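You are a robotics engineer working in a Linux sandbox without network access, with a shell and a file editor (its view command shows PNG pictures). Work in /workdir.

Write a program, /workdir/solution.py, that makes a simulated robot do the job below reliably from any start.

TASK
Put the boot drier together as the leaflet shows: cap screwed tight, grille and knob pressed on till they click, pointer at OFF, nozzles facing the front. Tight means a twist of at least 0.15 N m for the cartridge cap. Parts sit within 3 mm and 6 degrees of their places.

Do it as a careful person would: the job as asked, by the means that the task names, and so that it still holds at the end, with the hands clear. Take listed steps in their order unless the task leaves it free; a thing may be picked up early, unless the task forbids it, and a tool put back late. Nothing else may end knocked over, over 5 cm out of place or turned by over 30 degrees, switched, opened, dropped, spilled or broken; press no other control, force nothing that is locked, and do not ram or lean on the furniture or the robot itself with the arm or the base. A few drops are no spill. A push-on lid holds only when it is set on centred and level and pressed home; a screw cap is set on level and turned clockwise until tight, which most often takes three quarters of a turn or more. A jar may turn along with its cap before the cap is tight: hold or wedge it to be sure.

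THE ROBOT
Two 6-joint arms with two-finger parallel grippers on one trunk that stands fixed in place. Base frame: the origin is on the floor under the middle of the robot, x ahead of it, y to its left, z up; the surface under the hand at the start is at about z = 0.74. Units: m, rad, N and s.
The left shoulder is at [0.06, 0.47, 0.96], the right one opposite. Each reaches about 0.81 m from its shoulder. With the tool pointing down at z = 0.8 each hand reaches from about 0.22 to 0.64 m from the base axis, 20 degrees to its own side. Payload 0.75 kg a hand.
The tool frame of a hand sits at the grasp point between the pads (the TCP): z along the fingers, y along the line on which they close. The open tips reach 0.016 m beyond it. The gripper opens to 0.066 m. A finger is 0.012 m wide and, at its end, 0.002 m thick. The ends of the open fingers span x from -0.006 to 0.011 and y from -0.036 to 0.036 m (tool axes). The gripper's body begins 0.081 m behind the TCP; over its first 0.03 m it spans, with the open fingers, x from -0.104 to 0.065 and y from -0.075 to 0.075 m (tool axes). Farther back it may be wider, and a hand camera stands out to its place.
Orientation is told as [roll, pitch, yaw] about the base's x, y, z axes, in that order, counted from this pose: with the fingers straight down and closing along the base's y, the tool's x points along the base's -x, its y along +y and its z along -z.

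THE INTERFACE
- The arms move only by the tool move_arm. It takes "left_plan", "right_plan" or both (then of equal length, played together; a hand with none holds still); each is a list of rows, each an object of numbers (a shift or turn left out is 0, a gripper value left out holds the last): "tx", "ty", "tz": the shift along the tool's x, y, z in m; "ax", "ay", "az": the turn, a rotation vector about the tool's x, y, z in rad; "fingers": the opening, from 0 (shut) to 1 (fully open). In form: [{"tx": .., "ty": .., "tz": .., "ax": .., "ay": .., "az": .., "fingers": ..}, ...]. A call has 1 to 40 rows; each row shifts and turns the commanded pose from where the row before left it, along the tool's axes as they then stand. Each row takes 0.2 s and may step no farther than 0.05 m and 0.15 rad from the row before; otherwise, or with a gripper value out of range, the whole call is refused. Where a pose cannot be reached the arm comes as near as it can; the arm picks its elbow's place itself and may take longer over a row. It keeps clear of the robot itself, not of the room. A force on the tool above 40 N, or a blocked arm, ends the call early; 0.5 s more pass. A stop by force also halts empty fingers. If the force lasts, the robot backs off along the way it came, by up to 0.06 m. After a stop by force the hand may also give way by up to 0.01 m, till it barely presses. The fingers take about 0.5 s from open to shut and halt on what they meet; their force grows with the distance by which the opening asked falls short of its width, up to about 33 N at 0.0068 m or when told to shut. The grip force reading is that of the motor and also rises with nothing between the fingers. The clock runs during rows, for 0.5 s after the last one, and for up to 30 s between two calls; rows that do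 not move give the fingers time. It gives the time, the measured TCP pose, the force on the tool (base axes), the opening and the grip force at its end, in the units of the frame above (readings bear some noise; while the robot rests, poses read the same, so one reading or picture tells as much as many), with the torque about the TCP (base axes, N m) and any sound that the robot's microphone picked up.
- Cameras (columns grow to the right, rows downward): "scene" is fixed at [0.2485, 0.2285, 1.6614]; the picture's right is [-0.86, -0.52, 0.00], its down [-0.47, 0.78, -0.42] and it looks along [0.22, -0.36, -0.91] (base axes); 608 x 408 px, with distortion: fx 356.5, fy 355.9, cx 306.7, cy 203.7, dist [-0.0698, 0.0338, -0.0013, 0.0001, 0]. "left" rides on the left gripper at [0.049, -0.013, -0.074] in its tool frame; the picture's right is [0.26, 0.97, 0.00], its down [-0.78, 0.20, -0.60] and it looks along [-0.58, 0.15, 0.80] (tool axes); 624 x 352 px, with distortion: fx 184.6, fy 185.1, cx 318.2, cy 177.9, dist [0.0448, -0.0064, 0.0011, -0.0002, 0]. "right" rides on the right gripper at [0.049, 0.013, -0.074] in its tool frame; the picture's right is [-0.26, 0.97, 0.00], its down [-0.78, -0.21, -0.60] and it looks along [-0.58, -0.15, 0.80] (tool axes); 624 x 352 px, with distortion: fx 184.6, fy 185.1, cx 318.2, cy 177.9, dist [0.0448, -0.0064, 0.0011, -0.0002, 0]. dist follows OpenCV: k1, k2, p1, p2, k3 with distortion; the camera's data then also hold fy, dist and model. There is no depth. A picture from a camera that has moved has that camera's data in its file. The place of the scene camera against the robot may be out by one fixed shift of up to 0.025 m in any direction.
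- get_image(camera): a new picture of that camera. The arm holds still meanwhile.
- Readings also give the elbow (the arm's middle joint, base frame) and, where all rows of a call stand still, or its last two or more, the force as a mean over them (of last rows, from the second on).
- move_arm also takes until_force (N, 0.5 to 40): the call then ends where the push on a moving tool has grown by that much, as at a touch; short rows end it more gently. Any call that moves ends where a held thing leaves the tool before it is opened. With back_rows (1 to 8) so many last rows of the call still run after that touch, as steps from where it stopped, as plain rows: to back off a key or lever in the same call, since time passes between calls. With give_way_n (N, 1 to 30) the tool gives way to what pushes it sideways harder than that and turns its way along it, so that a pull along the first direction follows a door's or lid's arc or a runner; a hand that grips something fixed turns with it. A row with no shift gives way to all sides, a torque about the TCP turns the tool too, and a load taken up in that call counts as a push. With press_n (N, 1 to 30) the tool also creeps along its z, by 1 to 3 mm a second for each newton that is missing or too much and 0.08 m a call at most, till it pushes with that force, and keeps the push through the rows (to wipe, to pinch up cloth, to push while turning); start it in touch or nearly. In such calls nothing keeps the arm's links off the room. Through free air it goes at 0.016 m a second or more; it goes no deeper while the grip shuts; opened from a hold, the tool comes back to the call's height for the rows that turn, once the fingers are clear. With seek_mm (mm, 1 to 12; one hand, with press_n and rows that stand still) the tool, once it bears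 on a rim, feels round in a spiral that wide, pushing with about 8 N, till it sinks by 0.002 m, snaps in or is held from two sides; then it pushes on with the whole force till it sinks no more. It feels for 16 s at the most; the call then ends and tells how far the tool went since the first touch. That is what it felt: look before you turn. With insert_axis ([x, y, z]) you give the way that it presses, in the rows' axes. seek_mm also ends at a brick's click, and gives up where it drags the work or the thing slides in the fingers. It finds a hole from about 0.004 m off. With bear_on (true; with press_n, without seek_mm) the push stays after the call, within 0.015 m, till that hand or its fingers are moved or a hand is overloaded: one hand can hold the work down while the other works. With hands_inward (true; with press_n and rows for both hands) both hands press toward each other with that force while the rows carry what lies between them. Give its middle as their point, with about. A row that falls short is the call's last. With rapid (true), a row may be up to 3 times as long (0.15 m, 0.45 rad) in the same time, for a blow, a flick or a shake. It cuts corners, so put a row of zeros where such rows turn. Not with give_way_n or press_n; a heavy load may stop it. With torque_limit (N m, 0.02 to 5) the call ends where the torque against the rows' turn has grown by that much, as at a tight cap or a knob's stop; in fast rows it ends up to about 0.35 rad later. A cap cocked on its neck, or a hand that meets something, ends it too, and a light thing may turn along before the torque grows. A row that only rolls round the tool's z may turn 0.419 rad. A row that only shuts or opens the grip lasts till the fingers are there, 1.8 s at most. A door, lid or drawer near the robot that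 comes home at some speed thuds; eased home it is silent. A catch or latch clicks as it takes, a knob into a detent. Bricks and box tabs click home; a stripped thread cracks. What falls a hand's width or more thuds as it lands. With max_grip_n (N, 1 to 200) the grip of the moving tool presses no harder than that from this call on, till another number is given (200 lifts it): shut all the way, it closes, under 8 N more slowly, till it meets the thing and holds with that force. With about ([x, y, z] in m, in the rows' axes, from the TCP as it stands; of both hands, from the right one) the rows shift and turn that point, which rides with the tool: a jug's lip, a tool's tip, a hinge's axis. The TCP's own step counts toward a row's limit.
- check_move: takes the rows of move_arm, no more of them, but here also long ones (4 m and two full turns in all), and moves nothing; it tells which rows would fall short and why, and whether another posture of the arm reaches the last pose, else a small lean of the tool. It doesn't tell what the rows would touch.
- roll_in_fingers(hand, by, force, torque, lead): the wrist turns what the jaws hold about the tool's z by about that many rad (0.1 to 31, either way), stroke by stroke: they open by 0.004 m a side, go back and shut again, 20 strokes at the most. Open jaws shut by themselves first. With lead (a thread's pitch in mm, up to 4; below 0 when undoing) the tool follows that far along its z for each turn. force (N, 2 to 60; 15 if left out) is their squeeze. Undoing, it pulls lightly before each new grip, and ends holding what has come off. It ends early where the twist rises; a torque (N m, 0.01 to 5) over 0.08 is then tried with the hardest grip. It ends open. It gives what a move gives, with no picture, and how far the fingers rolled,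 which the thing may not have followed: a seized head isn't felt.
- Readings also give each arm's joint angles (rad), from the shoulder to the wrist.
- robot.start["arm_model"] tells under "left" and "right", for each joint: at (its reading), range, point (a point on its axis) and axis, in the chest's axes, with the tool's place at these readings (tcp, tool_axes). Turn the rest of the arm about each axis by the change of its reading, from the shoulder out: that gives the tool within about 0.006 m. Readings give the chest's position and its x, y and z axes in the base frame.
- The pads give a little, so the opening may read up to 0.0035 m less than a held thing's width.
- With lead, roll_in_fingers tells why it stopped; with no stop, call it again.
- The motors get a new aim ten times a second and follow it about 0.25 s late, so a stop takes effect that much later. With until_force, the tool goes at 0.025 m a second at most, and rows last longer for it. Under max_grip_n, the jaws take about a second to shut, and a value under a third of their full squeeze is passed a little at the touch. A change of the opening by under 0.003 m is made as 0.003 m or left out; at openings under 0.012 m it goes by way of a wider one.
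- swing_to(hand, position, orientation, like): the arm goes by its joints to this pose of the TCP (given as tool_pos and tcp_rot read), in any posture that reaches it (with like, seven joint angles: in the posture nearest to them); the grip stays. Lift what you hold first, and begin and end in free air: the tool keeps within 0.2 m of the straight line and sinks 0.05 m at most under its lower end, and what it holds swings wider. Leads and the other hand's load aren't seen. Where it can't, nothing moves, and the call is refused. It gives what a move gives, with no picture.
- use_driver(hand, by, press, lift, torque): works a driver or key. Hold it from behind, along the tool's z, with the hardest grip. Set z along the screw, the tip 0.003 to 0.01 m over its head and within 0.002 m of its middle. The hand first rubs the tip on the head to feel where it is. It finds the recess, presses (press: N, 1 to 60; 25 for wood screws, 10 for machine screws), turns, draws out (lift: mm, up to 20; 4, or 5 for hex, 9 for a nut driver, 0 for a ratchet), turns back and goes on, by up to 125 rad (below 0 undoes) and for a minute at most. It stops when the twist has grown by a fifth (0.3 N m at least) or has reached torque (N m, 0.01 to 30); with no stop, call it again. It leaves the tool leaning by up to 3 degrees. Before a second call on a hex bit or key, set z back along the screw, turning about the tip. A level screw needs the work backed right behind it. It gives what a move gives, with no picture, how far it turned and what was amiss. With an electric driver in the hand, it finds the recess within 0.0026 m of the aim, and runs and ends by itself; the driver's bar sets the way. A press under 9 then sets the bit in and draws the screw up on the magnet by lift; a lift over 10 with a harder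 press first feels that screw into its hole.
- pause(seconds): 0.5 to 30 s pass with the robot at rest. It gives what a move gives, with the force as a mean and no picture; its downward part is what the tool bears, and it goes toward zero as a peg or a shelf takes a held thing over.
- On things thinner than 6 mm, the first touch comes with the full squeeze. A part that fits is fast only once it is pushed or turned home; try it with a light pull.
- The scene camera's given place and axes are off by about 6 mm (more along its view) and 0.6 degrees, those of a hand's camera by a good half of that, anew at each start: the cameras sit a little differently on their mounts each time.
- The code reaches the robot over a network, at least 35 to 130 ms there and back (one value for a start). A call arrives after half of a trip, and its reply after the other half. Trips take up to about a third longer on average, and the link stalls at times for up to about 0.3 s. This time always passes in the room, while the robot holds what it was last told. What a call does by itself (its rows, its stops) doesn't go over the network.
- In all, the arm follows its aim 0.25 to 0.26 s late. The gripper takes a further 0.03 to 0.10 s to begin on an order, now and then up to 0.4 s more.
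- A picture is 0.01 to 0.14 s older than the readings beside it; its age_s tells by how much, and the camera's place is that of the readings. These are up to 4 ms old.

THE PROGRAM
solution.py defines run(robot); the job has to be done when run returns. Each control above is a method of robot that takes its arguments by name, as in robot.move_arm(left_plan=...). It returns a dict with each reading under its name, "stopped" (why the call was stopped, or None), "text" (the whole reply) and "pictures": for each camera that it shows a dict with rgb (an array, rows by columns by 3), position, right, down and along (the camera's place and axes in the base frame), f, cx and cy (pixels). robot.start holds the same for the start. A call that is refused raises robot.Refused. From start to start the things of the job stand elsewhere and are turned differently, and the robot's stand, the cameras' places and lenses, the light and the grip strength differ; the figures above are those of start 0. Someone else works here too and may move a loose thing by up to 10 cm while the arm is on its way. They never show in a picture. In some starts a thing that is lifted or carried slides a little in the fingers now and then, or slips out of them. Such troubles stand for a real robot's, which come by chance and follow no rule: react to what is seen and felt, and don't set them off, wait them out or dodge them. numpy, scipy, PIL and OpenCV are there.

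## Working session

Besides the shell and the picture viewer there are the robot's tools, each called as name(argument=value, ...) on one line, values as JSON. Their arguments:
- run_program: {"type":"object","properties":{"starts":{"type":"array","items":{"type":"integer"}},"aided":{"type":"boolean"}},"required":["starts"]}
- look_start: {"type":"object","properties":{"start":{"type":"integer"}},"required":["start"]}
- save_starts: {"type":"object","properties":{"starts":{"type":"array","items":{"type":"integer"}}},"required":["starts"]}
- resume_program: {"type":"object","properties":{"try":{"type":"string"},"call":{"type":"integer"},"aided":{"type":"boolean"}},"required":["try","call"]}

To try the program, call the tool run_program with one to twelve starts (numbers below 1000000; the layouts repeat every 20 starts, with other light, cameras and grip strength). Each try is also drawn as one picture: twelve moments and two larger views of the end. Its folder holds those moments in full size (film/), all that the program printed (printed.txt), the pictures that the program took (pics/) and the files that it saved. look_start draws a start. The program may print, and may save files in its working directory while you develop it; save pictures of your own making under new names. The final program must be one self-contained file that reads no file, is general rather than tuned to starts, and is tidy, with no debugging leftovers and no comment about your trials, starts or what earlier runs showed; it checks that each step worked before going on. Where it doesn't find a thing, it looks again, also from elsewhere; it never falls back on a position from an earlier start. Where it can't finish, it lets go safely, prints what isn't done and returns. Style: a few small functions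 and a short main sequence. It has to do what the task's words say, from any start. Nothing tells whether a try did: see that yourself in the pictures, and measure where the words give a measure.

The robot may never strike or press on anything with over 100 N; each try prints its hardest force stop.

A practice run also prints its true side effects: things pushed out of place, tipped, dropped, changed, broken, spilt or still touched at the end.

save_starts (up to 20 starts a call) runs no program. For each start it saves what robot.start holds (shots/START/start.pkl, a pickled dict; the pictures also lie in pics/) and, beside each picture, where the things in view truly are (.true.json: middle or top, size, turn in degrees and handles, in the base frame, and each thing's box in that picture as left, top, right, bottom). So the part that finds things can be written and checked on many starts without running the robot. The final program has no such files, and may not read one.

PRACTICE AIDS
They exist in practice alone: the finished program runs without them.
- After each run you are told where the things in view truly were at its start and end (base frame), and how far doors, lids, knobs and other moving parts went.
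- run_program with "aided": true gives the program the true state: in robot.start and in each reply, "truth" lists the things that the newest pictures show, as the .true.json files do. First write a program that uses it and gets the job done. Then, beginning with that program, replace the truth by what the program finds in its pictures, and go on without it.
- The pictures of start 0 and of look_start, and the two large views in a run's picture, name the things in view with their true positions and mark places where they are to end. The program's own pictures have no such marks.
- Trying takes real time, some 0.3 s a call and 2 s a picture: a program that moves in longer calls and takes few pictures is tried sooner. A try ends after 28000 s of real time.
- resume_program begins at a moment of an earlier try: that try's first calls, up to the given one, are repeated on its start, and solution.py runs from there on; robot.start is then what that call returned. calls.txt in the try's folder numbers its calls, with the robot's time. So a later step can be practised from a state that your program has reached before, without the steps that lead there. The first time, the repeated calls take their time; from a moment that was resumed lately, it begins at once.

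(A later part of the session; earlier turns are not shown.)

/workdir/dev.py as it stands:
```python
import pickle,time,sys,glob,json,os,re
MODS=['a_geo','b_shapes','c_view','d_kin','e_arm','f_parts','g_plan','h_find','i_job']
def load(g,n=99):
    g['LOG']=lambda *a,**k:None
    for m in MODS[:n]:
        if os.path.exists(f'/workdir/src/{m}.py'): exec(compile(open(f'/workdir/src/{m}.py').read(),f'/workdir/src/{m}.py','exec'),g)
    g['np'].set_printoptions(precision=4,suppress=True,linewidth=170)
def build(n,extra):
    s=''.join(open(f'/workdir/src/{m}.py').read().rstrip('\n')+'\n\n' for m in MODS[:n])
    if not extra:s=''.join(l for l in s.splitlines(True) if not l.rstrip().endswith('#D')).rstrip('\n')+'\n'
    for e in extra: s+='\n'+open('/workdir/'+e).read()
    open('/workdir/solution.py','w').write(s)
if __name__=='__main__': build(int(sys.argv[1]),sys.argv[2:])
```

```bash
cd /workdir && grep -v '#D$' src/g_plan.py
```

```text
# ---------------------------------------------------------------- planning

TIP = np.array([2.0, 0, 13]) * MM  # where the fingers pinch, in the tool frame
LEANS = np.array([0, 8, -8, 15, -15, 22, -22, 28, -28, 35, -35, 42, 50]) * DEG  # positive: the camera's side is low
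REACH = 0.582  # of the wrist from the shoulder, on the way
STANDOFF = 70 * MM
STROKE = 180 * DEG  # of the wrist, in screwing
STAND = np.array([0.187, 0.842])  # x and z within which the robot keeps its hands off its own stand
NO_POINTS = np.zeros((0, 3))


def cloud(*cuts, layers=12):
    """Points on a solid that is given by its cuts (z, x0, x1, y0, y1), in layers so many mm apart."""
    points = []
    for a, b in zip(cuts, cuts[1:]):
        for z, x0, x1, y0, y1 in np.linspace(a, b, int(abs(b[0] - a[0]) / layers) + 2):
            layer = lattice(*(np.linspace(u, v, int((v - u) / 12) + 2) for u, v in ((x0, x1), (y0, y1))), [z])
            points.append(layer[np.isin(layer[:, 0], (x0, x1)) | np.isin(layer[:, 1], (y0, y1)) | (z == cuts[0][0])])
    return np.concatenate(points) * MM


FINGER = np.concatenate([cloud((16.7, -2.5, 7, 0, 3), (-28, -19, 22, 4.5, 21), layers=4),
                         cloud((-28, -19, 22, 4.5, 21), (-42, -24, 27, 5.5, 25), (-53, -27, 27, 7, 26),
                               (-77, -20, 17, 7, 28))])
BODY = np.concatenate([
    cloud((-77, -26, 13, -75, 75), (-106, -26, 13, -75, 75)),
    cloud((-94, -92, -80, -22, 22), (-118, -104, -26, -22, 22), (-140, -80, -60, -22, 22)),
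    cloud((-71, 48, 58, -24, 24), (-84, 14, 66, -24, 24), (-96, 14, 58, -24, 24)),
    cloud((-115, -28, 22, -20, 20), (-150, -32, 32, -32, 32), (-215, -36, 36, -36, 36))])


def gaps(points, blocks):
    """Each point's distance to the nearest of the boxes."""
    frames, halves = blocks
    middle = points.mean(0)
    near = norm(np.maximum(np.abs(frames[:, :3] @ np.r_[middle, 1]) - halves, 0)) < norm(points - middle).max() + 0.04
    beyond = np.abs(frames[near, :3, :3] @ points.T + frames[near, :3, 3:]) - halves[near, :, None]
    distance = np.sqrt((np.maximum(beyond, 0) ** 2).sum(1)) + np.minimum(beyond.max(1), 0)
    return distance.min(0, initial=0.04)


def room(arm, q, blocks, opening, load=NO_POINTS):
    """How far the hand with its forearm, and the fingers with their load, are from the boxes."""
    T, finger = arm.tool(q), FINGER + [0, opening / 2, 0]
    fingers = np.concatenate([finger, finger * [1, -1, 1]])
    forearm = np.linspace(apply(T, -UP * HAND), apply(arm.mount, elbow_at(q)), 10)
    stand = (apply(arm.shoulder @ forward(q), np.concatenate([fingers, BODY]))[:, ::2] - STAND).max(1).min()
    return (min(gaps(apply(T, BODY), blocks).min(), gaps(forearm, (blocks[0], blocks[1] + 0.035)).min()),
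            min(gaps(apply(T, np.concatenate([fingers, load])), blocks).min(), stand))


def strain(q):
    """How awkward a posture is."""
    if q[2] < 0.6 or q[4] < 0.35 or abs(q[3]) > 1.4 or (q < LIMITS[0] + 0.08).any() or (q > LIMITS[1] - 0.08).any():
        return np.inf
    return 0.6 * max(0.0, (0.95 - q[2]) / 0.35) ** 2 + max(0.0, 0.8 - q[4]) + 0.3 * max(0.0, abs(q[5]) - 2)


def on_drier(T):
    return upright(T) and T[2, 3] > TOP / 4


def backed(T, distance=STANDOFF):
    return T @ pose(-UP * distance)


def lifted(q, rise):
    """The posture with the hand higher, drawn in as far as the arm's reach needs."""
    T = forward(q)
    wrist = T[:3, 3] - HAND * T[:3, 2]
    z = min(wrist[2] + rise, 0.45)
    reach = np.clip(norm(wrist) - 0.1 * rise, REACH, REACH + 0.01)
    share = min(1.0, np.sqrt(reach ** 2 - z ** 2) / norm(wrist[:2]))
    return inverse(pose(np.r_[wrist[:2] * share, z] - wrist) @ T)


def route(arm, start, end, blocks, opening, load=NO_POINTS):
    """A path between two postures that keeps clear of the boxes, or None."""
    def corners(q):
        return apply(arm.tool(q), np.array([[0, 0, 0.015], [-0.1, 0, -0.1], [0.06, 0, -0.08]]))

    def clear(qa, qb):
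        for q in between(qa, qb, 15 * MM, 0.1):
            needed = np.min([gap + 0.1 * norm(corners(q) - at).max() for gap, at in ends], 0).clip(None, 20 * MM)
            if q[4] < 0.2 or (room(arm, q, blocks, opening, load) < needed).any():
                return False
        return True

    def vias(q):
        found = [(0, q)]
        for rise in (0.03, 0.06, 0.1, 0.15, 0.2, 0.25, 0.3):
            if clear(q, lifted(q, rise)):
                found.append((rise, lifted(q, rise)))
        return found

    ends = [(np.minimum(gap, 0.5 * gap) - 3 * MM, corners(q)) for q in (start, end)
            for gap in [np.array(room(arm, q, blocks, opening, load))]]
    if clear(start, end):
        return [end]
    pairs = sorted(itertools.product(vias(start), vias(end)), key=lambda pair: pair[0][0] + pair[1][0])
    for (_, up), (_, down) in pairs:
        if clear(up, down):
            return [up, down, end]
    for (_, up), (_, down) in pairs[::-1][:8]:
        middle = (up + down) / 2 * [1, 0, 0, 0, 0, 1] + [0, -0.4, 1.6, 0, 1.9, 0]
        if clear(up, middle) and clear(middle, down):
            return [up, middle, down, end]


class Grip:
    """A way to hold a part that rests so and is to rest so after: the tool's pose in its frame, and the opening."""

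    def __init__(self, angle, width, place, cost, lean, spare, rest=np.eye(4), after=np.eye(4)):
        aside, ahead, height = place
        self.width, self.lean, self.open = width, lean, min(width + spare, WIDE)
        self.pinch = flat(0, 0, angle * DEG) @ pose((aside, ahead, height + 4 * MM * np.sin(abs(lean)) * rest[2, 2]))
        self.pose = self.pinch @ pose(R=rot(1, -lean) @ DOWN) @ pose(-TIP)
        self.tilts = np.arccos(np.clip(-(rest @ self.pose)[2, 2], -1, 1)), abs(abs(lean) - np.arccos(after[2, 2]))
        lever = np.cross((rest @ self.pinch)[:3, 3], (rest @ self.pinch)[:3, 1])[2]
        self.cost = cost + np.square(self.tilts) @ [2.3, 1] + (lever / 0.03) ** 2 + 1.5 * (spare < 10 * MM)


def level(T):
    """Whether a tool at T comes from above, with its jaws level."""
    return abs(T[2, 1]) < 0.2 and T[2, 2] < -0.4


def grips_for(part, rest, after):
    """All ways to hold the part that rests so and is to rest so after, the plainest first."""
    itself, leans = boxes(block(np.eye(4), part.size)), LEANS if upright(rest) else span(150 * DEG, 10 * DEG)
    grips = [Grip(angle + flip, width * MM, np.multiply(place, MM), cost, lean, spare * MM, rest, after)
             for angle, width, place, cost in part.grips for flip in (0, 180) for lean in leans for spare in (16, 8)]
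    return sorted((grip for grip in grips if level(rest @ grip.pose) and max(grip.tilts) < 62 * DEG
                   and gaps(apply(grip.pose, BODY), itself).min() > 6 * MM), key=lambda grip: grip.cost)


class Carry:
    """One move of a part: which arm, how it holds it, and the part's pose at the end."""

    def __init__(self, cost=np.inf, part=None, arm=None, grip=None, goal=None):
        self.cost, self.part, self.arm, self.grip, self.goal = cost, part, arm, grip, goal


class Planner:
    """Finds ways to move one part among the others, from where it is or from start, to rest as in after."""

    def __init__(self, arms, scene, part, *ignored, start=None, after=np.eye(4)):
        self.arms, self.scene, self.part, self.after = arms, scene, part, after
        self.start, self.blocks, self.known = part.pose if start is None else start, scene.blocks(part, *ignored), {}
        self.grips = grips_for(part, np.eye(4) if upright(self.start) else lying(part.shape, self.start[:3, :3]), after)

    def rate(self, arm, T, opening, rise, taking=False):
        """How awkward it is to leave the part with the tool at T, or to take it, which needs more room."""
        key = arm.hand, opening, rise, taking, np.rint(T * 1e5).astype(int).tobytes()
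            poses = [backed(T, gap) for gap in np.linspace(0, STANDOFF, 5)] + [raised(T, rise)]
            postures = [arm.joints(P) for P in poses]
            cost, tight = max(map(strain, postures)), 0
            for q in postures:
                if cost < np.inf:
                    body, fingers = np.array(room(arm, q, self.blocks, opening)) / MM
                    cost = cost if body > 5 and fingers > (-3 if taking else -1) else np.inf
                    tight = max(tight, 1 - body / 30, 2 - body / 10, taking * max(0.7 - fingers / 8, 1 - fingers / 3))
            self.known[key] = cost + 2 * tight ** 2

    def taking(self, arm, grip, start):
        T = start @ grip.pose
        failures = sum(hand == arm.hand and norm(untwist(inv(tried) @ T) * [5, 5, 5, 1, 1, 1]) < 0.12
                       for hand, tried in self.part.failed)
        return self.rate(arm, T, grip.open, 20 * MM, taking=True) + 2 * failures

    def leaving(self, arm, grip, goal):
        """The cost of the best of the turns at which the part looks the same, and its pose."""
        screwing = self.part.fastening == "screw" and on_drier(goal)
        if screwing and grip.lean:
            return np.inf, goal
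        turns = ROUND if self.part.shape is KNOB and not upright(goal) else self.part.turns
        rated, opening, rise = [(np.inf, goal)], grip.width + 8 * MM, self.part.depth + 25 * MM
        for T in (goal @ flat(0, 0, 2 * np.pi * k / turns) for k in range(turns)):
            if level(T @ grip.pose):
                rated.append((max(self.rate(arm, T @ flat(0, 0, turn) @ grip.pose, opening, rise)
                                  for turn in span(STROKE / 2 * screwing, STROKE / 4)), T))
        return min(rated, key=lambda pair: pair[0])

    def pressing(self):
        """The arm and the grip with which shut fingertips get over the part's middle most upright."""
        grips = [Grip(angle, 0, (0, 0, self.part.size[2] + 8 * MM), 0, lean, 0)
                 for angle in range(0, 360, 15) for lean in LEANS]
        return min(itertools.product(self.arms, grips), key=lambda pair: 3 * pair[1].cost + self.rate(
            pair[0], self.start @ pair[1].pose, WIDE, 30 * MM))

    def passable(self, arm, grip, start, goal):
        ends = (raised(start, 20 * MM), raised(goal, self.part.depth + 25 * MM))
        return route(arm, *(arm.joints(T @ grip.pose) for T in ends), self.blocks,
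                     grip.width, apply(inv(grip.pose), self.part.corners))

    def direct(self, start, goal, most=np.inf, choices=None):
        """The best single carry from start to goal that costs less than most."""
        best = Carry(most)
        for grip, arm in choices or itertools.product(self.grips, self.arms):
            cost = grip.cost + (self.taking(arm, grip, start) if grip.cost < best.cost else 0)
            if cost < best.cost:
                more, T = self.leaving(arm, grip, goal)
                if cost + more < best.cost and self.passable(arm, grip, start, T):
                    best = Carry(cost + more, self.part, arm, grip, T)
        return best if best.arm else Carry()

    def free_spots(self, shun=()):
        """Free places of the bench, the roomiest first, away from the points to shun."""
        points = lattice(span(0.28, 0.02), span(0.2, 0.02), [0.0])
        free = np.minimum(self.scene.elbow_room(points, self.part), -apply(inv(self.scene.leaflet), points)[:, 1])
        free[self.scene.behind_front(points) < 15 * MM] = 0
        for point in shun:
            free[norm(points[:, :2] - point) < 0.16] = 0
        for _ in range(12):
            spot = points[free.argmax()]
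            free[norm(points - spot) < 0.05] = 0
            yield pose(spot)

    def free_poses(self, shun=()):
        """Poses in which the part fits on the free places."""
        yaws = np.arange(0, 360 / (self.part.turns if upright(self.after) else 1), 22.5) * DEG
        for spot, yaw in itertools.product(self.free_spots(shun), yaws):
            T = spot @ flat(0, 0, yaw) @ self.after
            corners = apply(T, self.part.corners).clip((-1, -1, 20 * MM))
            if gaps(corners, self.blocks).min() > 12 * MM and self.scene.behind_front(corners).min() > -10 * MM:
                yield T

    def best_few(self, rate):
        """The cheapest pairs of a grip and an arm by that rating, with their costs; some for each arm."""
        few = []
        for arm in self.arms:
            rated = sorted(((grip.cost + rate(arm, grip), grip, arm) for grip in self.grips), key=lambda r: r[0])
            few += [r for r in rated[:16] if r[0] < np.inf]
        return sorted(few, key=lambda r: r[0])

    def pickups(self):
        return self.best_few(lambda arm, grip: self.taking(arm, grip, self.start))

    def ends(self, goal):
        """The best ways to take the part where it is, and to leave it at the goal."""
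        return self.pickups(), self.best_few(lambda arm, grip: self.leaving(arm, grip, goal)[0])

    def asides(self, shun=()):
        """The carries to free places away from the points to shun, the best first."""
        firsts = [(grip, arm) for _, grip, arm in self.pickups()]
        carries = [self.direct(self.start, T, np.inf, firsts) for T in self.free_poses(shun) if firsts]
        return sorted((carry for carry in carries if carry.arm), key=lambda carry: carry.cost)

    def stopover(self, goal, most=np.inf):
        """The first of two carries to the goal by way of a free place, if both cost less than most."""
        best = Carry(most)
        firsts, seconds = ([(grip, arm) for _, grip, arm in few] for few in self.ends(goal))
        for T in self.free_poses() if firsts and seconds else []:
            second = self.direct(T, goal, best.cost, seconds)
            first = self.direct(self.start, T, best.cost - second.cost, firsts) if second.arm else Carry()
            if first.arm:
                best = Carry(first.cost + second.cost, self.part, first.arm, first.grip, first.goal)
        return best if best.arm else Carry()


def cheapest(carries):
    return min(carries, key=lambda carry: carry.cost, default=Carry())


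def making_room(arms, scene, part, place):
    """The best move for one of the loose parts that keep the hand from this part or from its place."""
    def cost_without(others):
        pairs = itertools.product(*Planner(arms, scene, part, *others).ends(place))
        return min((a[0] + b[0] + 3 * (a[2] is not b[2]) for a, b in pairs), default=99)

    ends = np.array([part.pose[:2, 3], place[:2, 3]])
    near = [other for other in scene.loose(part) if norm(ends - other.pose[:2, 3]).min() < 0.15]
    least = cost_without(near)
    for other in list(near):
        if cost_without(set(near) - {other}) < least + 1:
            near.remove(other)
    return cheapest(carry for other in near for carry in Planner(arms, scene, other).asides(ends))


def righting(arms, scene, part):
    """The best move for a fallen part: a quarter turn up, else to a better start, else a neighbour out of the way."""
    def moves(start, rise):
        return [carry for rest in part.rests if abs(rest[2, 2] - round(start[2, 2]) - rise) < 0.15
                for carry in Planner(arms, scene, part, start=start, after=rest).asides()[:60]]

    for rise in (1, 0):
        for carry in moves(part.pose, rise):
            if upright(carry.goal) or moves(carry.goal, 1):
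                return carry
    middle = part.middle(part.pose)[:2]
    near = [other for other in scene.loose(part) if upright(other.pose) and norm(other.pose[:2, 3] - middle) < 0.15]
    return cheapest(carry for other in near for carry in Planner(arms, scene, other).asides([middle]))


def next_carry(arms, scene, parts):
    """The best next move for one of these like parts: to its place, to a better start, or making room."""
    for part in parts:
        if not upright(part.pose):
            return righting(arms, scene, part)
    places = [scene.drier @ part.place for part in parts]
    options = list(itertools.product([Planner(arms, scene, part) for part in parts], places))
    best = cheapest(planner.direct(planner.start, goal) for planner, goal in options)
    for planner, goal in options:
        if best.cost > 2.5:
            best = cheapest([best, planner.stopover(goal, best.cost - 0.5)])
    for part, place in zip(parts, places):
        if best.cost > 5:
            best = cheapest([best, making_room(arms, scene, part, place)])
    return best
```

```bash
cd /workdir && grep -v '#D$' src/h_find.py; grep -v '#D$' src/i_job.py | sed -n 1,110p
```

```text
# ---------------------------------------------------------------- finding the drier

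LOOSE = [20 * MM] * 3 + [0.1] * 3


def facing(x, y, yaw, lean, height=0.24):
    """A tool pose at that height from which the point x, y of the bench is in good view.

    At yaw 0 the camera looks to the back; angles are in degrees.
    """
    R = rot(2, (90 + yaw) * DEG) @ rot(1, -lean * DEG) @ DOWN
    return pose(np.array([x, y, 0]) + R[:, 2] * height / R[2, 2], R)


def search_drier(view, around, reach, turn):
    """The drier's best fit within so much of a pose; None if it is not in view."""
    guesses = [around @ flat(0, 0, yaw) for yaw in span(turn, 4 * DEG)]
    shifts = lattice(span(reach, 5 * MM), span(reach, 5 * MM), span(15 * MM, 15 * MM))
    likely = likely_poses([view], BASE, guesses, shifts, keep=6, blur=2.5, cull=reach < 0.06)
    fit = best_fit(view, BASE, likely, LOOSE, reaches=(8, 6, 4, 3, 2, 2))
    return fit if fit.score > 0.5 and fit.count > 120 else None


def first_sight(arm):
    """Looks for the drier ahead of the robot, and moves the arm's frame onto it."""
    for x, y, turn in ((0.42, 0, 12), (0.34, 0, 12), (0.5, 0, 24), (0.42, 0.12, 44), (0.42, -0.12, 44)):
        ahead = flat(x, y, -90 * DEG)
        arm.follow([arm.joints(ahead @ facing(-0.13 * arm.side, -0.01, -10 * arm.side, 5, 0.33))])
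        picture = arm.picture()
        fit = search_drier(arm.view(picture), ahead, 0.13, turn * DEG)
        if fit:
            camera = inv(fit.pose) @ arm.view(picture).camera
            arm.mount = inv(flat(*fit.pose[:2, 3], yaw_of(fit.pose))) @ arm.mount
            return picture, (arm.q, camera, fit.weight)
    raise Trouble("the drier's base is not to be seen")


def tour(arm):
    """Calibrates the arm on the drier while it takes pictures of its side of the bench."""
    picture, sighting = first_sight(arm)
    shots, sightings = [(picture, arm.q)], [sighting]
    arm.calibrate(sightings)
    for x, y, yaw, lean in ((0.1, -0.1, 0, -5), (0.2, -0.05, 40, 0), (0.2, 0.03, 90, 5), (0.03, 0.13, 55, 18),
                            (0.18, 0.14, 0, 8), (0.15, 0.02, -60, -10)):
        T = facing(-x * arm.side, y, -yaw * arm.side, lean)
        q = lifted(arm.joints(T), 0)
        arm.follow([q])
        shots.append((arm.picture(), arm.q))
        view = arm.view(*shots[-1])
        fit = search_drier(view, np.eye(4), 0.04, 4 * DEG)
        if fit:
            sightings.append((arm.q, inv(fit.pose) @ view.camera, fit.weight))
            arm.calibrate(sightings)
    sightings = []
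    for picture, q in shots:
        view = arm.view(picture, q)
        fit = Fit(view, BASE, np.eye(4), LOOSE, reaches=(5, 3, 2, 2))
        if fit.score > 0.6 and fit.count > 120:
            sightings.append((q, inv(fit.pose) @ view.camera, fit.weight))
    arm.calibrate(sightings)
    bench = lattice(span(0.3, 0.01), span(0.15, 0.01), [0])
    views = [arm.view(*shot) for shot in shots]
    arm.wood = np.median(np.concatenate([view.lookup(view.hue(), bench[view.sees(bench, DECK)]) for view in views]), 0)
    return [arm.view(*shot) for shot in shots]


# ---------------------------------------------------------------- finding the parts

CELL = 4 * MM
LAYER = 10 * MM
AREA = span(0.4, CELL), np.arange(-0.24, 0.3, CELL)


def surest(finds):
    return max(finds, key=lambda find: find[0], default=(0, None))


def best_views(views, shape, T, screens, count):
    """The views that show most of the shape at T."""
    points = apply(T, shape.a[::max(1, len(shape.a) // 40)])
    worth = [view.sees(points, screens).mean() / norm(points.mean(0) - view.camera[:3, 3]) for view in views]
    return [views[k] for k in np.argsort(worth)[::-1][:count] if worth[k] > 0]


def agreement(views, shape, T, slack, screens, pivot=np.eye(4), reaches=(3, 2, 2)):
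    """How well the shape at T fits the views, from 0 to 1, and its pose by all of them."""
    fits = [Fit(view, shape, T, slack, screens, reaches, pivot) for view in views]
    worth = np.array([fit.score * fit.count for fit in fits])
    step = worth @ [untwist(inv(T) @ fit.pose) for fit in fits] / (worth.sum() + 1e-9) if fits else np.zeros(6)
    return worth.sum() / (sum(fit.count for fit in fits) + 8), T @ twist(step)


def find_leaflet(views, scene):
    """The leaflet's pose; without a good fit, it is taken to stand right behind the drier."""
    screens, middle = scene.screens(), flat(0, 0.19)
    views = best_views(views, LEAFLET, middle, screens, 6)
    likely = likely_poses(views, LEAFLET, [middle @ flat(0, 0, yaw) for yaw in span(9 * DEG, 3 * DEG)],
                          lattice(span(0.2, 8 * MM), span(0.08, 6 * MM), [0]), screens, blur=3, cull=False)
    score, T = surest(agreement(views, LEAFLET, T, [6 * MM, 6 * MM, MM, 0.003, 0.003, 0.03], screens) for T in likely)
    return T if score > 0.36 else flat(0, 0.13)


def colour_space(views, scene):
    """For every cell above the bench, how grey, green and orange it looks from all sides."""
    cells = lattice(*AREA, np.arange(17) * LAYER).astype(np.float32)
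    total, count = 0, 0.3
    for view in views:
        behind = view.shows(apply(inv(view.camera), apply(scene.drier, DECK)))
        vivid = view.colour_maps().max(2, initial=0, where=[False, True, True])
        weight = view.clear() * np.maximum(1 - behind, vivid)
        image = np.dstack([view.colour_maps() * weight[..., None], weight])
        seen = in_batches(lambda some: view.lookup(image, some), cells, 20000)
        total, count = total + seen[:, :3], count + seen[:, 3:]
    return (total / count).reshape(len(AREA[0]), len(AREA[1]), -1, 3)


def coloured_like(space, part, rest):
    """For every place on the bench: how well the part, resting so, matches the colours, and at which turn."""
    body, ways = apply(rest, part.shape.samples(48)), circle(1, 0, n=16)
    half = np.abs(body).max(0) + 12 * MM
    rim = np.clip(ways * half * 1.25, -half, half)
    points, weights = np.r_[body, rim], np.r_[np.full(len(body), 0.6 / len(body)), np.full(len(rim), -0.4 / len(rim))]
    padded = np.pad(space[..., part.shape.colour], [(40, 40), (40, 40), (0, 0)])
    yaws, (nx, ny) = part.yaws(rest), space.shape[:2]
    merit = np.zeros((len(yaws), nx, ny), np.float32)
    for layer, yaw in zip(merit, yaws):
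        for (i, j, k), weight in zip(np.rint(points @ rot(2, yaw).T / [CELL, CELL, LAYER]).astype(int), weights):
            layer += weight * padded[40 + i:40 + i + nx, 40 + j:40 + j + ny, np.clip(k, 0, space.shape[2] - 1)]
    return merit.max(0).ravel(), yaws[merit.argmax(0)].ravel()


def match(views, part, T, rest, screens):
    """How well the part, resting so near T, fits the views, and its pose; it may be aslant, but not sunk in."""
    lowest = part.middle(T)[2] - (4 if on_drier(T) else 8) * MM
    for _ in range(2 * (on_drier(T) or not upright(T))):
        _, T = agreement(views, part.shape, T, [4 * MM] * 3 + [0.1] * 3, screens, inv(rest), (6, 4, 3, 2))
    score, T = agreement(views, part.shape, T, [2 * MM, 2 * MM, MM, 0.005, 0.005, 0.1], screens, inv(rest))
    return score * (part.middle(T)[2] > lowest and apply(T, part.shape.triangles)[..., 2].min() > -7 * MM), T


def find_on_bench(views, space, scene, part, rest):
    """How sure it is that the part rests so on a free piece of the bench, and its likeliest pose there."""
    places, screens = lattice(*AREA, [0]), scene.screens(part)
    merit, yaws = coloured_like(space, part, rest)
    merit[scene.elbow_room(places, part) < part.size.min() / 2 - 4 * MM] = -1
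    long = np.abs(apply(rest, part.corners)[:, :2]).max() > 0.07
    turns = lattice(span(6 * DEG, 2 * DEG), [0, np.pi]).sum(1) if long else part.yaws(rest)
    best, shifts = (0, None), lattice(*[span(12 * MM, 2 * MM)] * 2, [0])
    for _ in range(8):
        k = merit.argmax()
        if 0.4 + merit[k] > max(0.5, best[0] + 0.35):
            guesses = [flat(*places[k, :2], yaws[k] + turn) @ rest for turn in turns]
            near = best_views(views, part.shape, guesses[0], screens, 4)
            for T in likely_poses(near, part.shape, guesses, shifts, screens, keep=2):
                score, T = match(near, part, T, rest, screens)
                best = surest([best, (score * min(1, 0.4 + merit[k]) * (1 if abs(T[0, 3]) < 0.34 else 0.7), T)])
        merit[norm(places - places[k]) < 25 * MM] = -1
    return best


def colour_at(views, colour, places, screens):
    """How much each place shows that colour in the views that see it, from -1 to 1."""
    seen = np.array([view.sees(places, screens) for view in views])
    likeness = [view.lookup(cv2.blur(view.colour_maps()[..., colour], (5, 5)), places) for view in views]
    return (seen * likeness).sum(0) / np.maximum(seen.sum(0), 1)


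def find_among(views, scene, part, guesses, shifts, rest=np.eye(4)):
    """How sure it is that the part is at one of the guesses, shifted in one of these ways, and its pose."""
    screens, crown = scene.screens(part), part.middle(guesses[0]) + UP * 0.7 * part.middle(rest)[2]
    shifts = shifts[colour_at(views, part.shape.colour, crown + shifts, screens) > 0]
    if not len(shifts):
        return 0, None
    amid = np.median(shifts, 0)
    guesses = [pose(amid) @ T for T in guesses]
    near = best_views(views, part.shape, guesses[0], screens, 4)
    likely = likely_poses(near, part.shape, guesses, shifts - amid, keep=8, blur=2.5, cull=False)
    return surest(match(near, part, T, rest, screens) for T in likely)


def find_fallen(views, space, scene, part):
    """Finds of a lost part as it may have fallen: into its place, or any way up on whatever is near."""
    home, spots = scene.drier @ part.place, lattice(*[span(0.17, 4 * MM)] * 2, [0]) + part.lost_at * [1, 1, 0]
    spots = spots[(norm((spots - part.lost_at)[:, :2]) < 0.17) & (apply(inv(scene.leaflet), spots)[:, 1] < -10 * MM)]
    spots[:, 2] = scene.ground(spots)
    sunk = lattice(*[span(6 * MM, 2 * MM)] * 2, np.arange(0, part.depth + 3 * MM, 2 * MM))
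    finds = [find_among(views, scene, part, [home], sunk)] if norm((home[:3, 3] - part.lost_at)[:2]) < 0.1 else []
    for rest in part.rests:
        guesses = [flat(0, 0, yaw) @ rest for yaw in part.yaws(rest)[::1 + (part.shape is DUCT)]]
        score, T = surest([find_among(views, scene, part, guesses, spots, rest),
                           find_on_bench(views, space, scene, part, rest)])
        doubtful = rest[2, 2] < -0.9 and score < 0.72  # a plain underside is easily matched
        finds.append((0 if doubtful else 0.9 * score, T))
    return finds


def best_way_up(views, scene, part, T, finds):
    """Of the finds at the place of T, the pose that accounts for the most edges."""
    def evidence(other):
        fits = [Fit(view, part.shape, other, [2 * MM] * 3 + [0.02] * 3, screens, (3, 2, 2)) for view in near]
        return sum(fit.count * (fit.score - 0.4) for fit in fits)

    screens = scene.screens(part)
    near = best_views(views, part.shape, T, screens, 4)
    return max((other for score, other in finds if score and norm(part.middle(other) - part.middle(T)) < 15 * MM),
               key=evidence)


def find_missing(views, scene):
    """Looks in the views for all parts whose place is not known. The fewer the views, the surer it must be."""
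    space, needed = colour_space(views, scene), max(0.47, 0.7 - 0.03 * len(views))
    for part in sorted(scene.parts, key=lambda part: -part.size.prod()):
        if part.pose is None:
            finds = [find_on_bench(views, space, scene, part, np.eye(4))]
            if part.lost_at is not None and (finds[0][0] < needed or part.lost_at[2] > 5 * MM):
                finds += find_fallen(views, space, scene, part)
            score, T = surest(finds)
            if score > needed:
                part.pose, part.lost_at = best_way_up(views, scene, part, T, finds), None

# ---------------------------------------------------------------- getting about and looking

def travel(arm, scene, q):
    """Takes the hand, and what it holds, to the posture q by a clear way."""
    load = apply(arm.held, arm.part.corners) if arm.part else NO_POINTS
    path = route(arm, arm.q, q, scene.blocks(arm.part), arm.opening, load)
    insist(arm, arm.follow(path) if path else "there is no clear way")


def insist(arm, stopped):
    """Makes sure that a move went through and that the hand still holds its part."""
    if arm.part and arm.opening < max(arm.grip.width - 5 * MM, 1.5 * MM):
        part, arm.part = arm.part, None
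        part.pose = arm.tool() @ arm.held
        part.lose()
        raise Trouble("the " + part.name + " is not in the fingers")
    if stopped:
        raise Trouble("the " + arm.hand + " hand stopped: " + stopped)


def resting(arm):
    return np.array([-0.25 * arm.side, -0.55, 1.75, 0, 1.85, -0.25 * arm.side])


def make_way(arms, scene, busy=None):
    for arm in arms:
        if arm is not busy and np.abs(arm.q - resting(arm)).max() > 0.15:
            travel(arm, scene, resting(arm))


def look_at(arms, scene, point, yaw):
    """A view of a point of the bench from about that direction; None if no hand gets there."""
    blocks = scene.blocks()
    for height, turn, lean, arm in itertools.product((0.17, 0.22, 0.28), (0, 30, -30, 55, -55), (0, 15, -15, 30),
                                                     sorted(arms, key=lambda arm: arm.side * point[0])):
        q = arm.joints(facing(*point[:2], yaw + turn, lean, height))
        if strain(q) < 1 and min(room(arm, q, blocks, WIDE)) > 25 * MM and route(arm, arm.q, q, blocks, arm.opening):
            try:
                make_way(arms, scene, arm)
                travel(arm, scene, q)
                arm.jaws(WIDE)
                return arm.look()
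            except Trouble as trouble:
                print("Looking from elsewhere:", trouble)
                return None


def search(arms, scene, views):
    """Looks for the parts whose place is not known: where they were last, then all over the bench."""
    last = [part.lost_at * [1, 1, 0] for part in scene.parts if part.lost_at is not None]
    everywhere = lattice(span(0.22, 0.22), (-0.11, 0.11), [0])
    for point in last + sorted(everywhere, key=lambda point: sum(norm(point - at) for at in last)):
        if all(part.pose is not None for part in scene.parts):
            return
        new = [view for view in (look_at(arms, scene, point, yaw) for yaw in (0, 80, -80)) if view]
        views = views[-12:] + new
        if new:
            find_missing(views, scene)


def survey(arms, scene):
    """Calibrates both arms and finds the leaflet and the parts."""
    views = []
    for arm in arms:
        arm.follow([resting(arm)])
    for arm in arms:
        views += tour(arm)
        arm.follow([resting(arm)])
    front = np.mean([apply(arm.mount @ inv(arm.shoulder), [0.165, 0, BENCH]) for arm in arms], 0)
    scene.stand = flat(*front[:2], np.arctan2(*(arms[1].mount - arms[0].mount)[1::-1, 3]))
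    scene.leaflet = find_leaflet(views, scene)
    find_missing(views, scene)
    search(arms, scene, views)
    scene.mark_area()


def sight_part(view, scene, part, reach):
    """Corrects the part's pose by a close view; it is lost if the view doesn't show it there."""
    screens, middle = scene.screens(part), pose(np.r_[part.middle(part.pose)[:2], part.pose[2, 3]])
    turns = span(0 if part.turns == ROUND and upright(part.pose) else 8 * DEG, 4 * DEG)
    guesses = likely_poses([view], part.shape, [middle @ flat(0, 0, turn) @ inv(middle) @ part.pose for turn in turns],
                           lattice(span(reach, MM), span(reach, MM), [0]), screens, blur=1.2)
    tilt = 0.005 if upright(part.pose) and not on_drier(part.pose) else 0.03
    fit = best_fit(view, part.shape, guesses, [0.01, 0.01, MM, tilt, tilt, 0.2 if len(turns) > 1 else 1e-3], screens,
                   pivot=inv(part.pose) @ middle)
    if fit.count > 25:
        if fit.score < 0.45:
            part.lose()
            raise Trouble("the " + part.name + " is no longer where it was")
        part.pose = fit.pose


def sight_load(view, arm):
    """Corrects where the part sits in the fingers."""
    shape, T, pinch = arm.part.shape, arm.tool() @ arm.held, arm.grip.pinch
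    spin = 0.15 if shape is KNOB else 0.02
    fit = Fit(view, shape, T, [1.5 * MM, 2 * MM, MM, 0.015, 0.015, spin], pivot=pinch, reaches=(6, 4, 3, 2, 2))
    tipped = [T @ pinch @ pose(R=rot(1, angle)) @ inv(pinch) for angle in span(20 * DEG, 5 * DEG)]
    slides = lattice(span(12 * MM, 1.5 * MM), [0], span(12 * MM, 1.5 * MM)) @ (T @ pinch)[:3, :3].T
    slid = best_fit(view, shape, likely_poses([view], shape, tipped, slides), [4 * MM, MM, 4 * MM, 0.02, 0.1, spin],
                    pivot=pinch)
    arm.held = inv(arm.tool()) @ (slid if slid.score > fit.score + 0.06 else fit).pose


def sight_drier(view, scene, part, T):
    """The drier's pose by a close view, most exact at the place of the part, which is now at T."""
    about, shape = pose(part.place[:3, 3] + UP * part.depth), scene.assembly()
    screens = np.concatenate([apply(T, part.shape.triangles), scene.screens(part, fitted=False)])
    guesses = likely_poses([view], shape, [scene.drier], lattice(*[span(4 * MM, MM)] * 3), screens, blur=1.0)
```

```bash
cd /workdir && rm -rf src_v12 && cp -r src src_v12 && python3 dev.py 9 && grep -c "LOG\|#D" solution.py; md5sum solution.py
```

```text
0
315c834cb06e97a82e0b6a8d1aac7d0d  solution.py
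```

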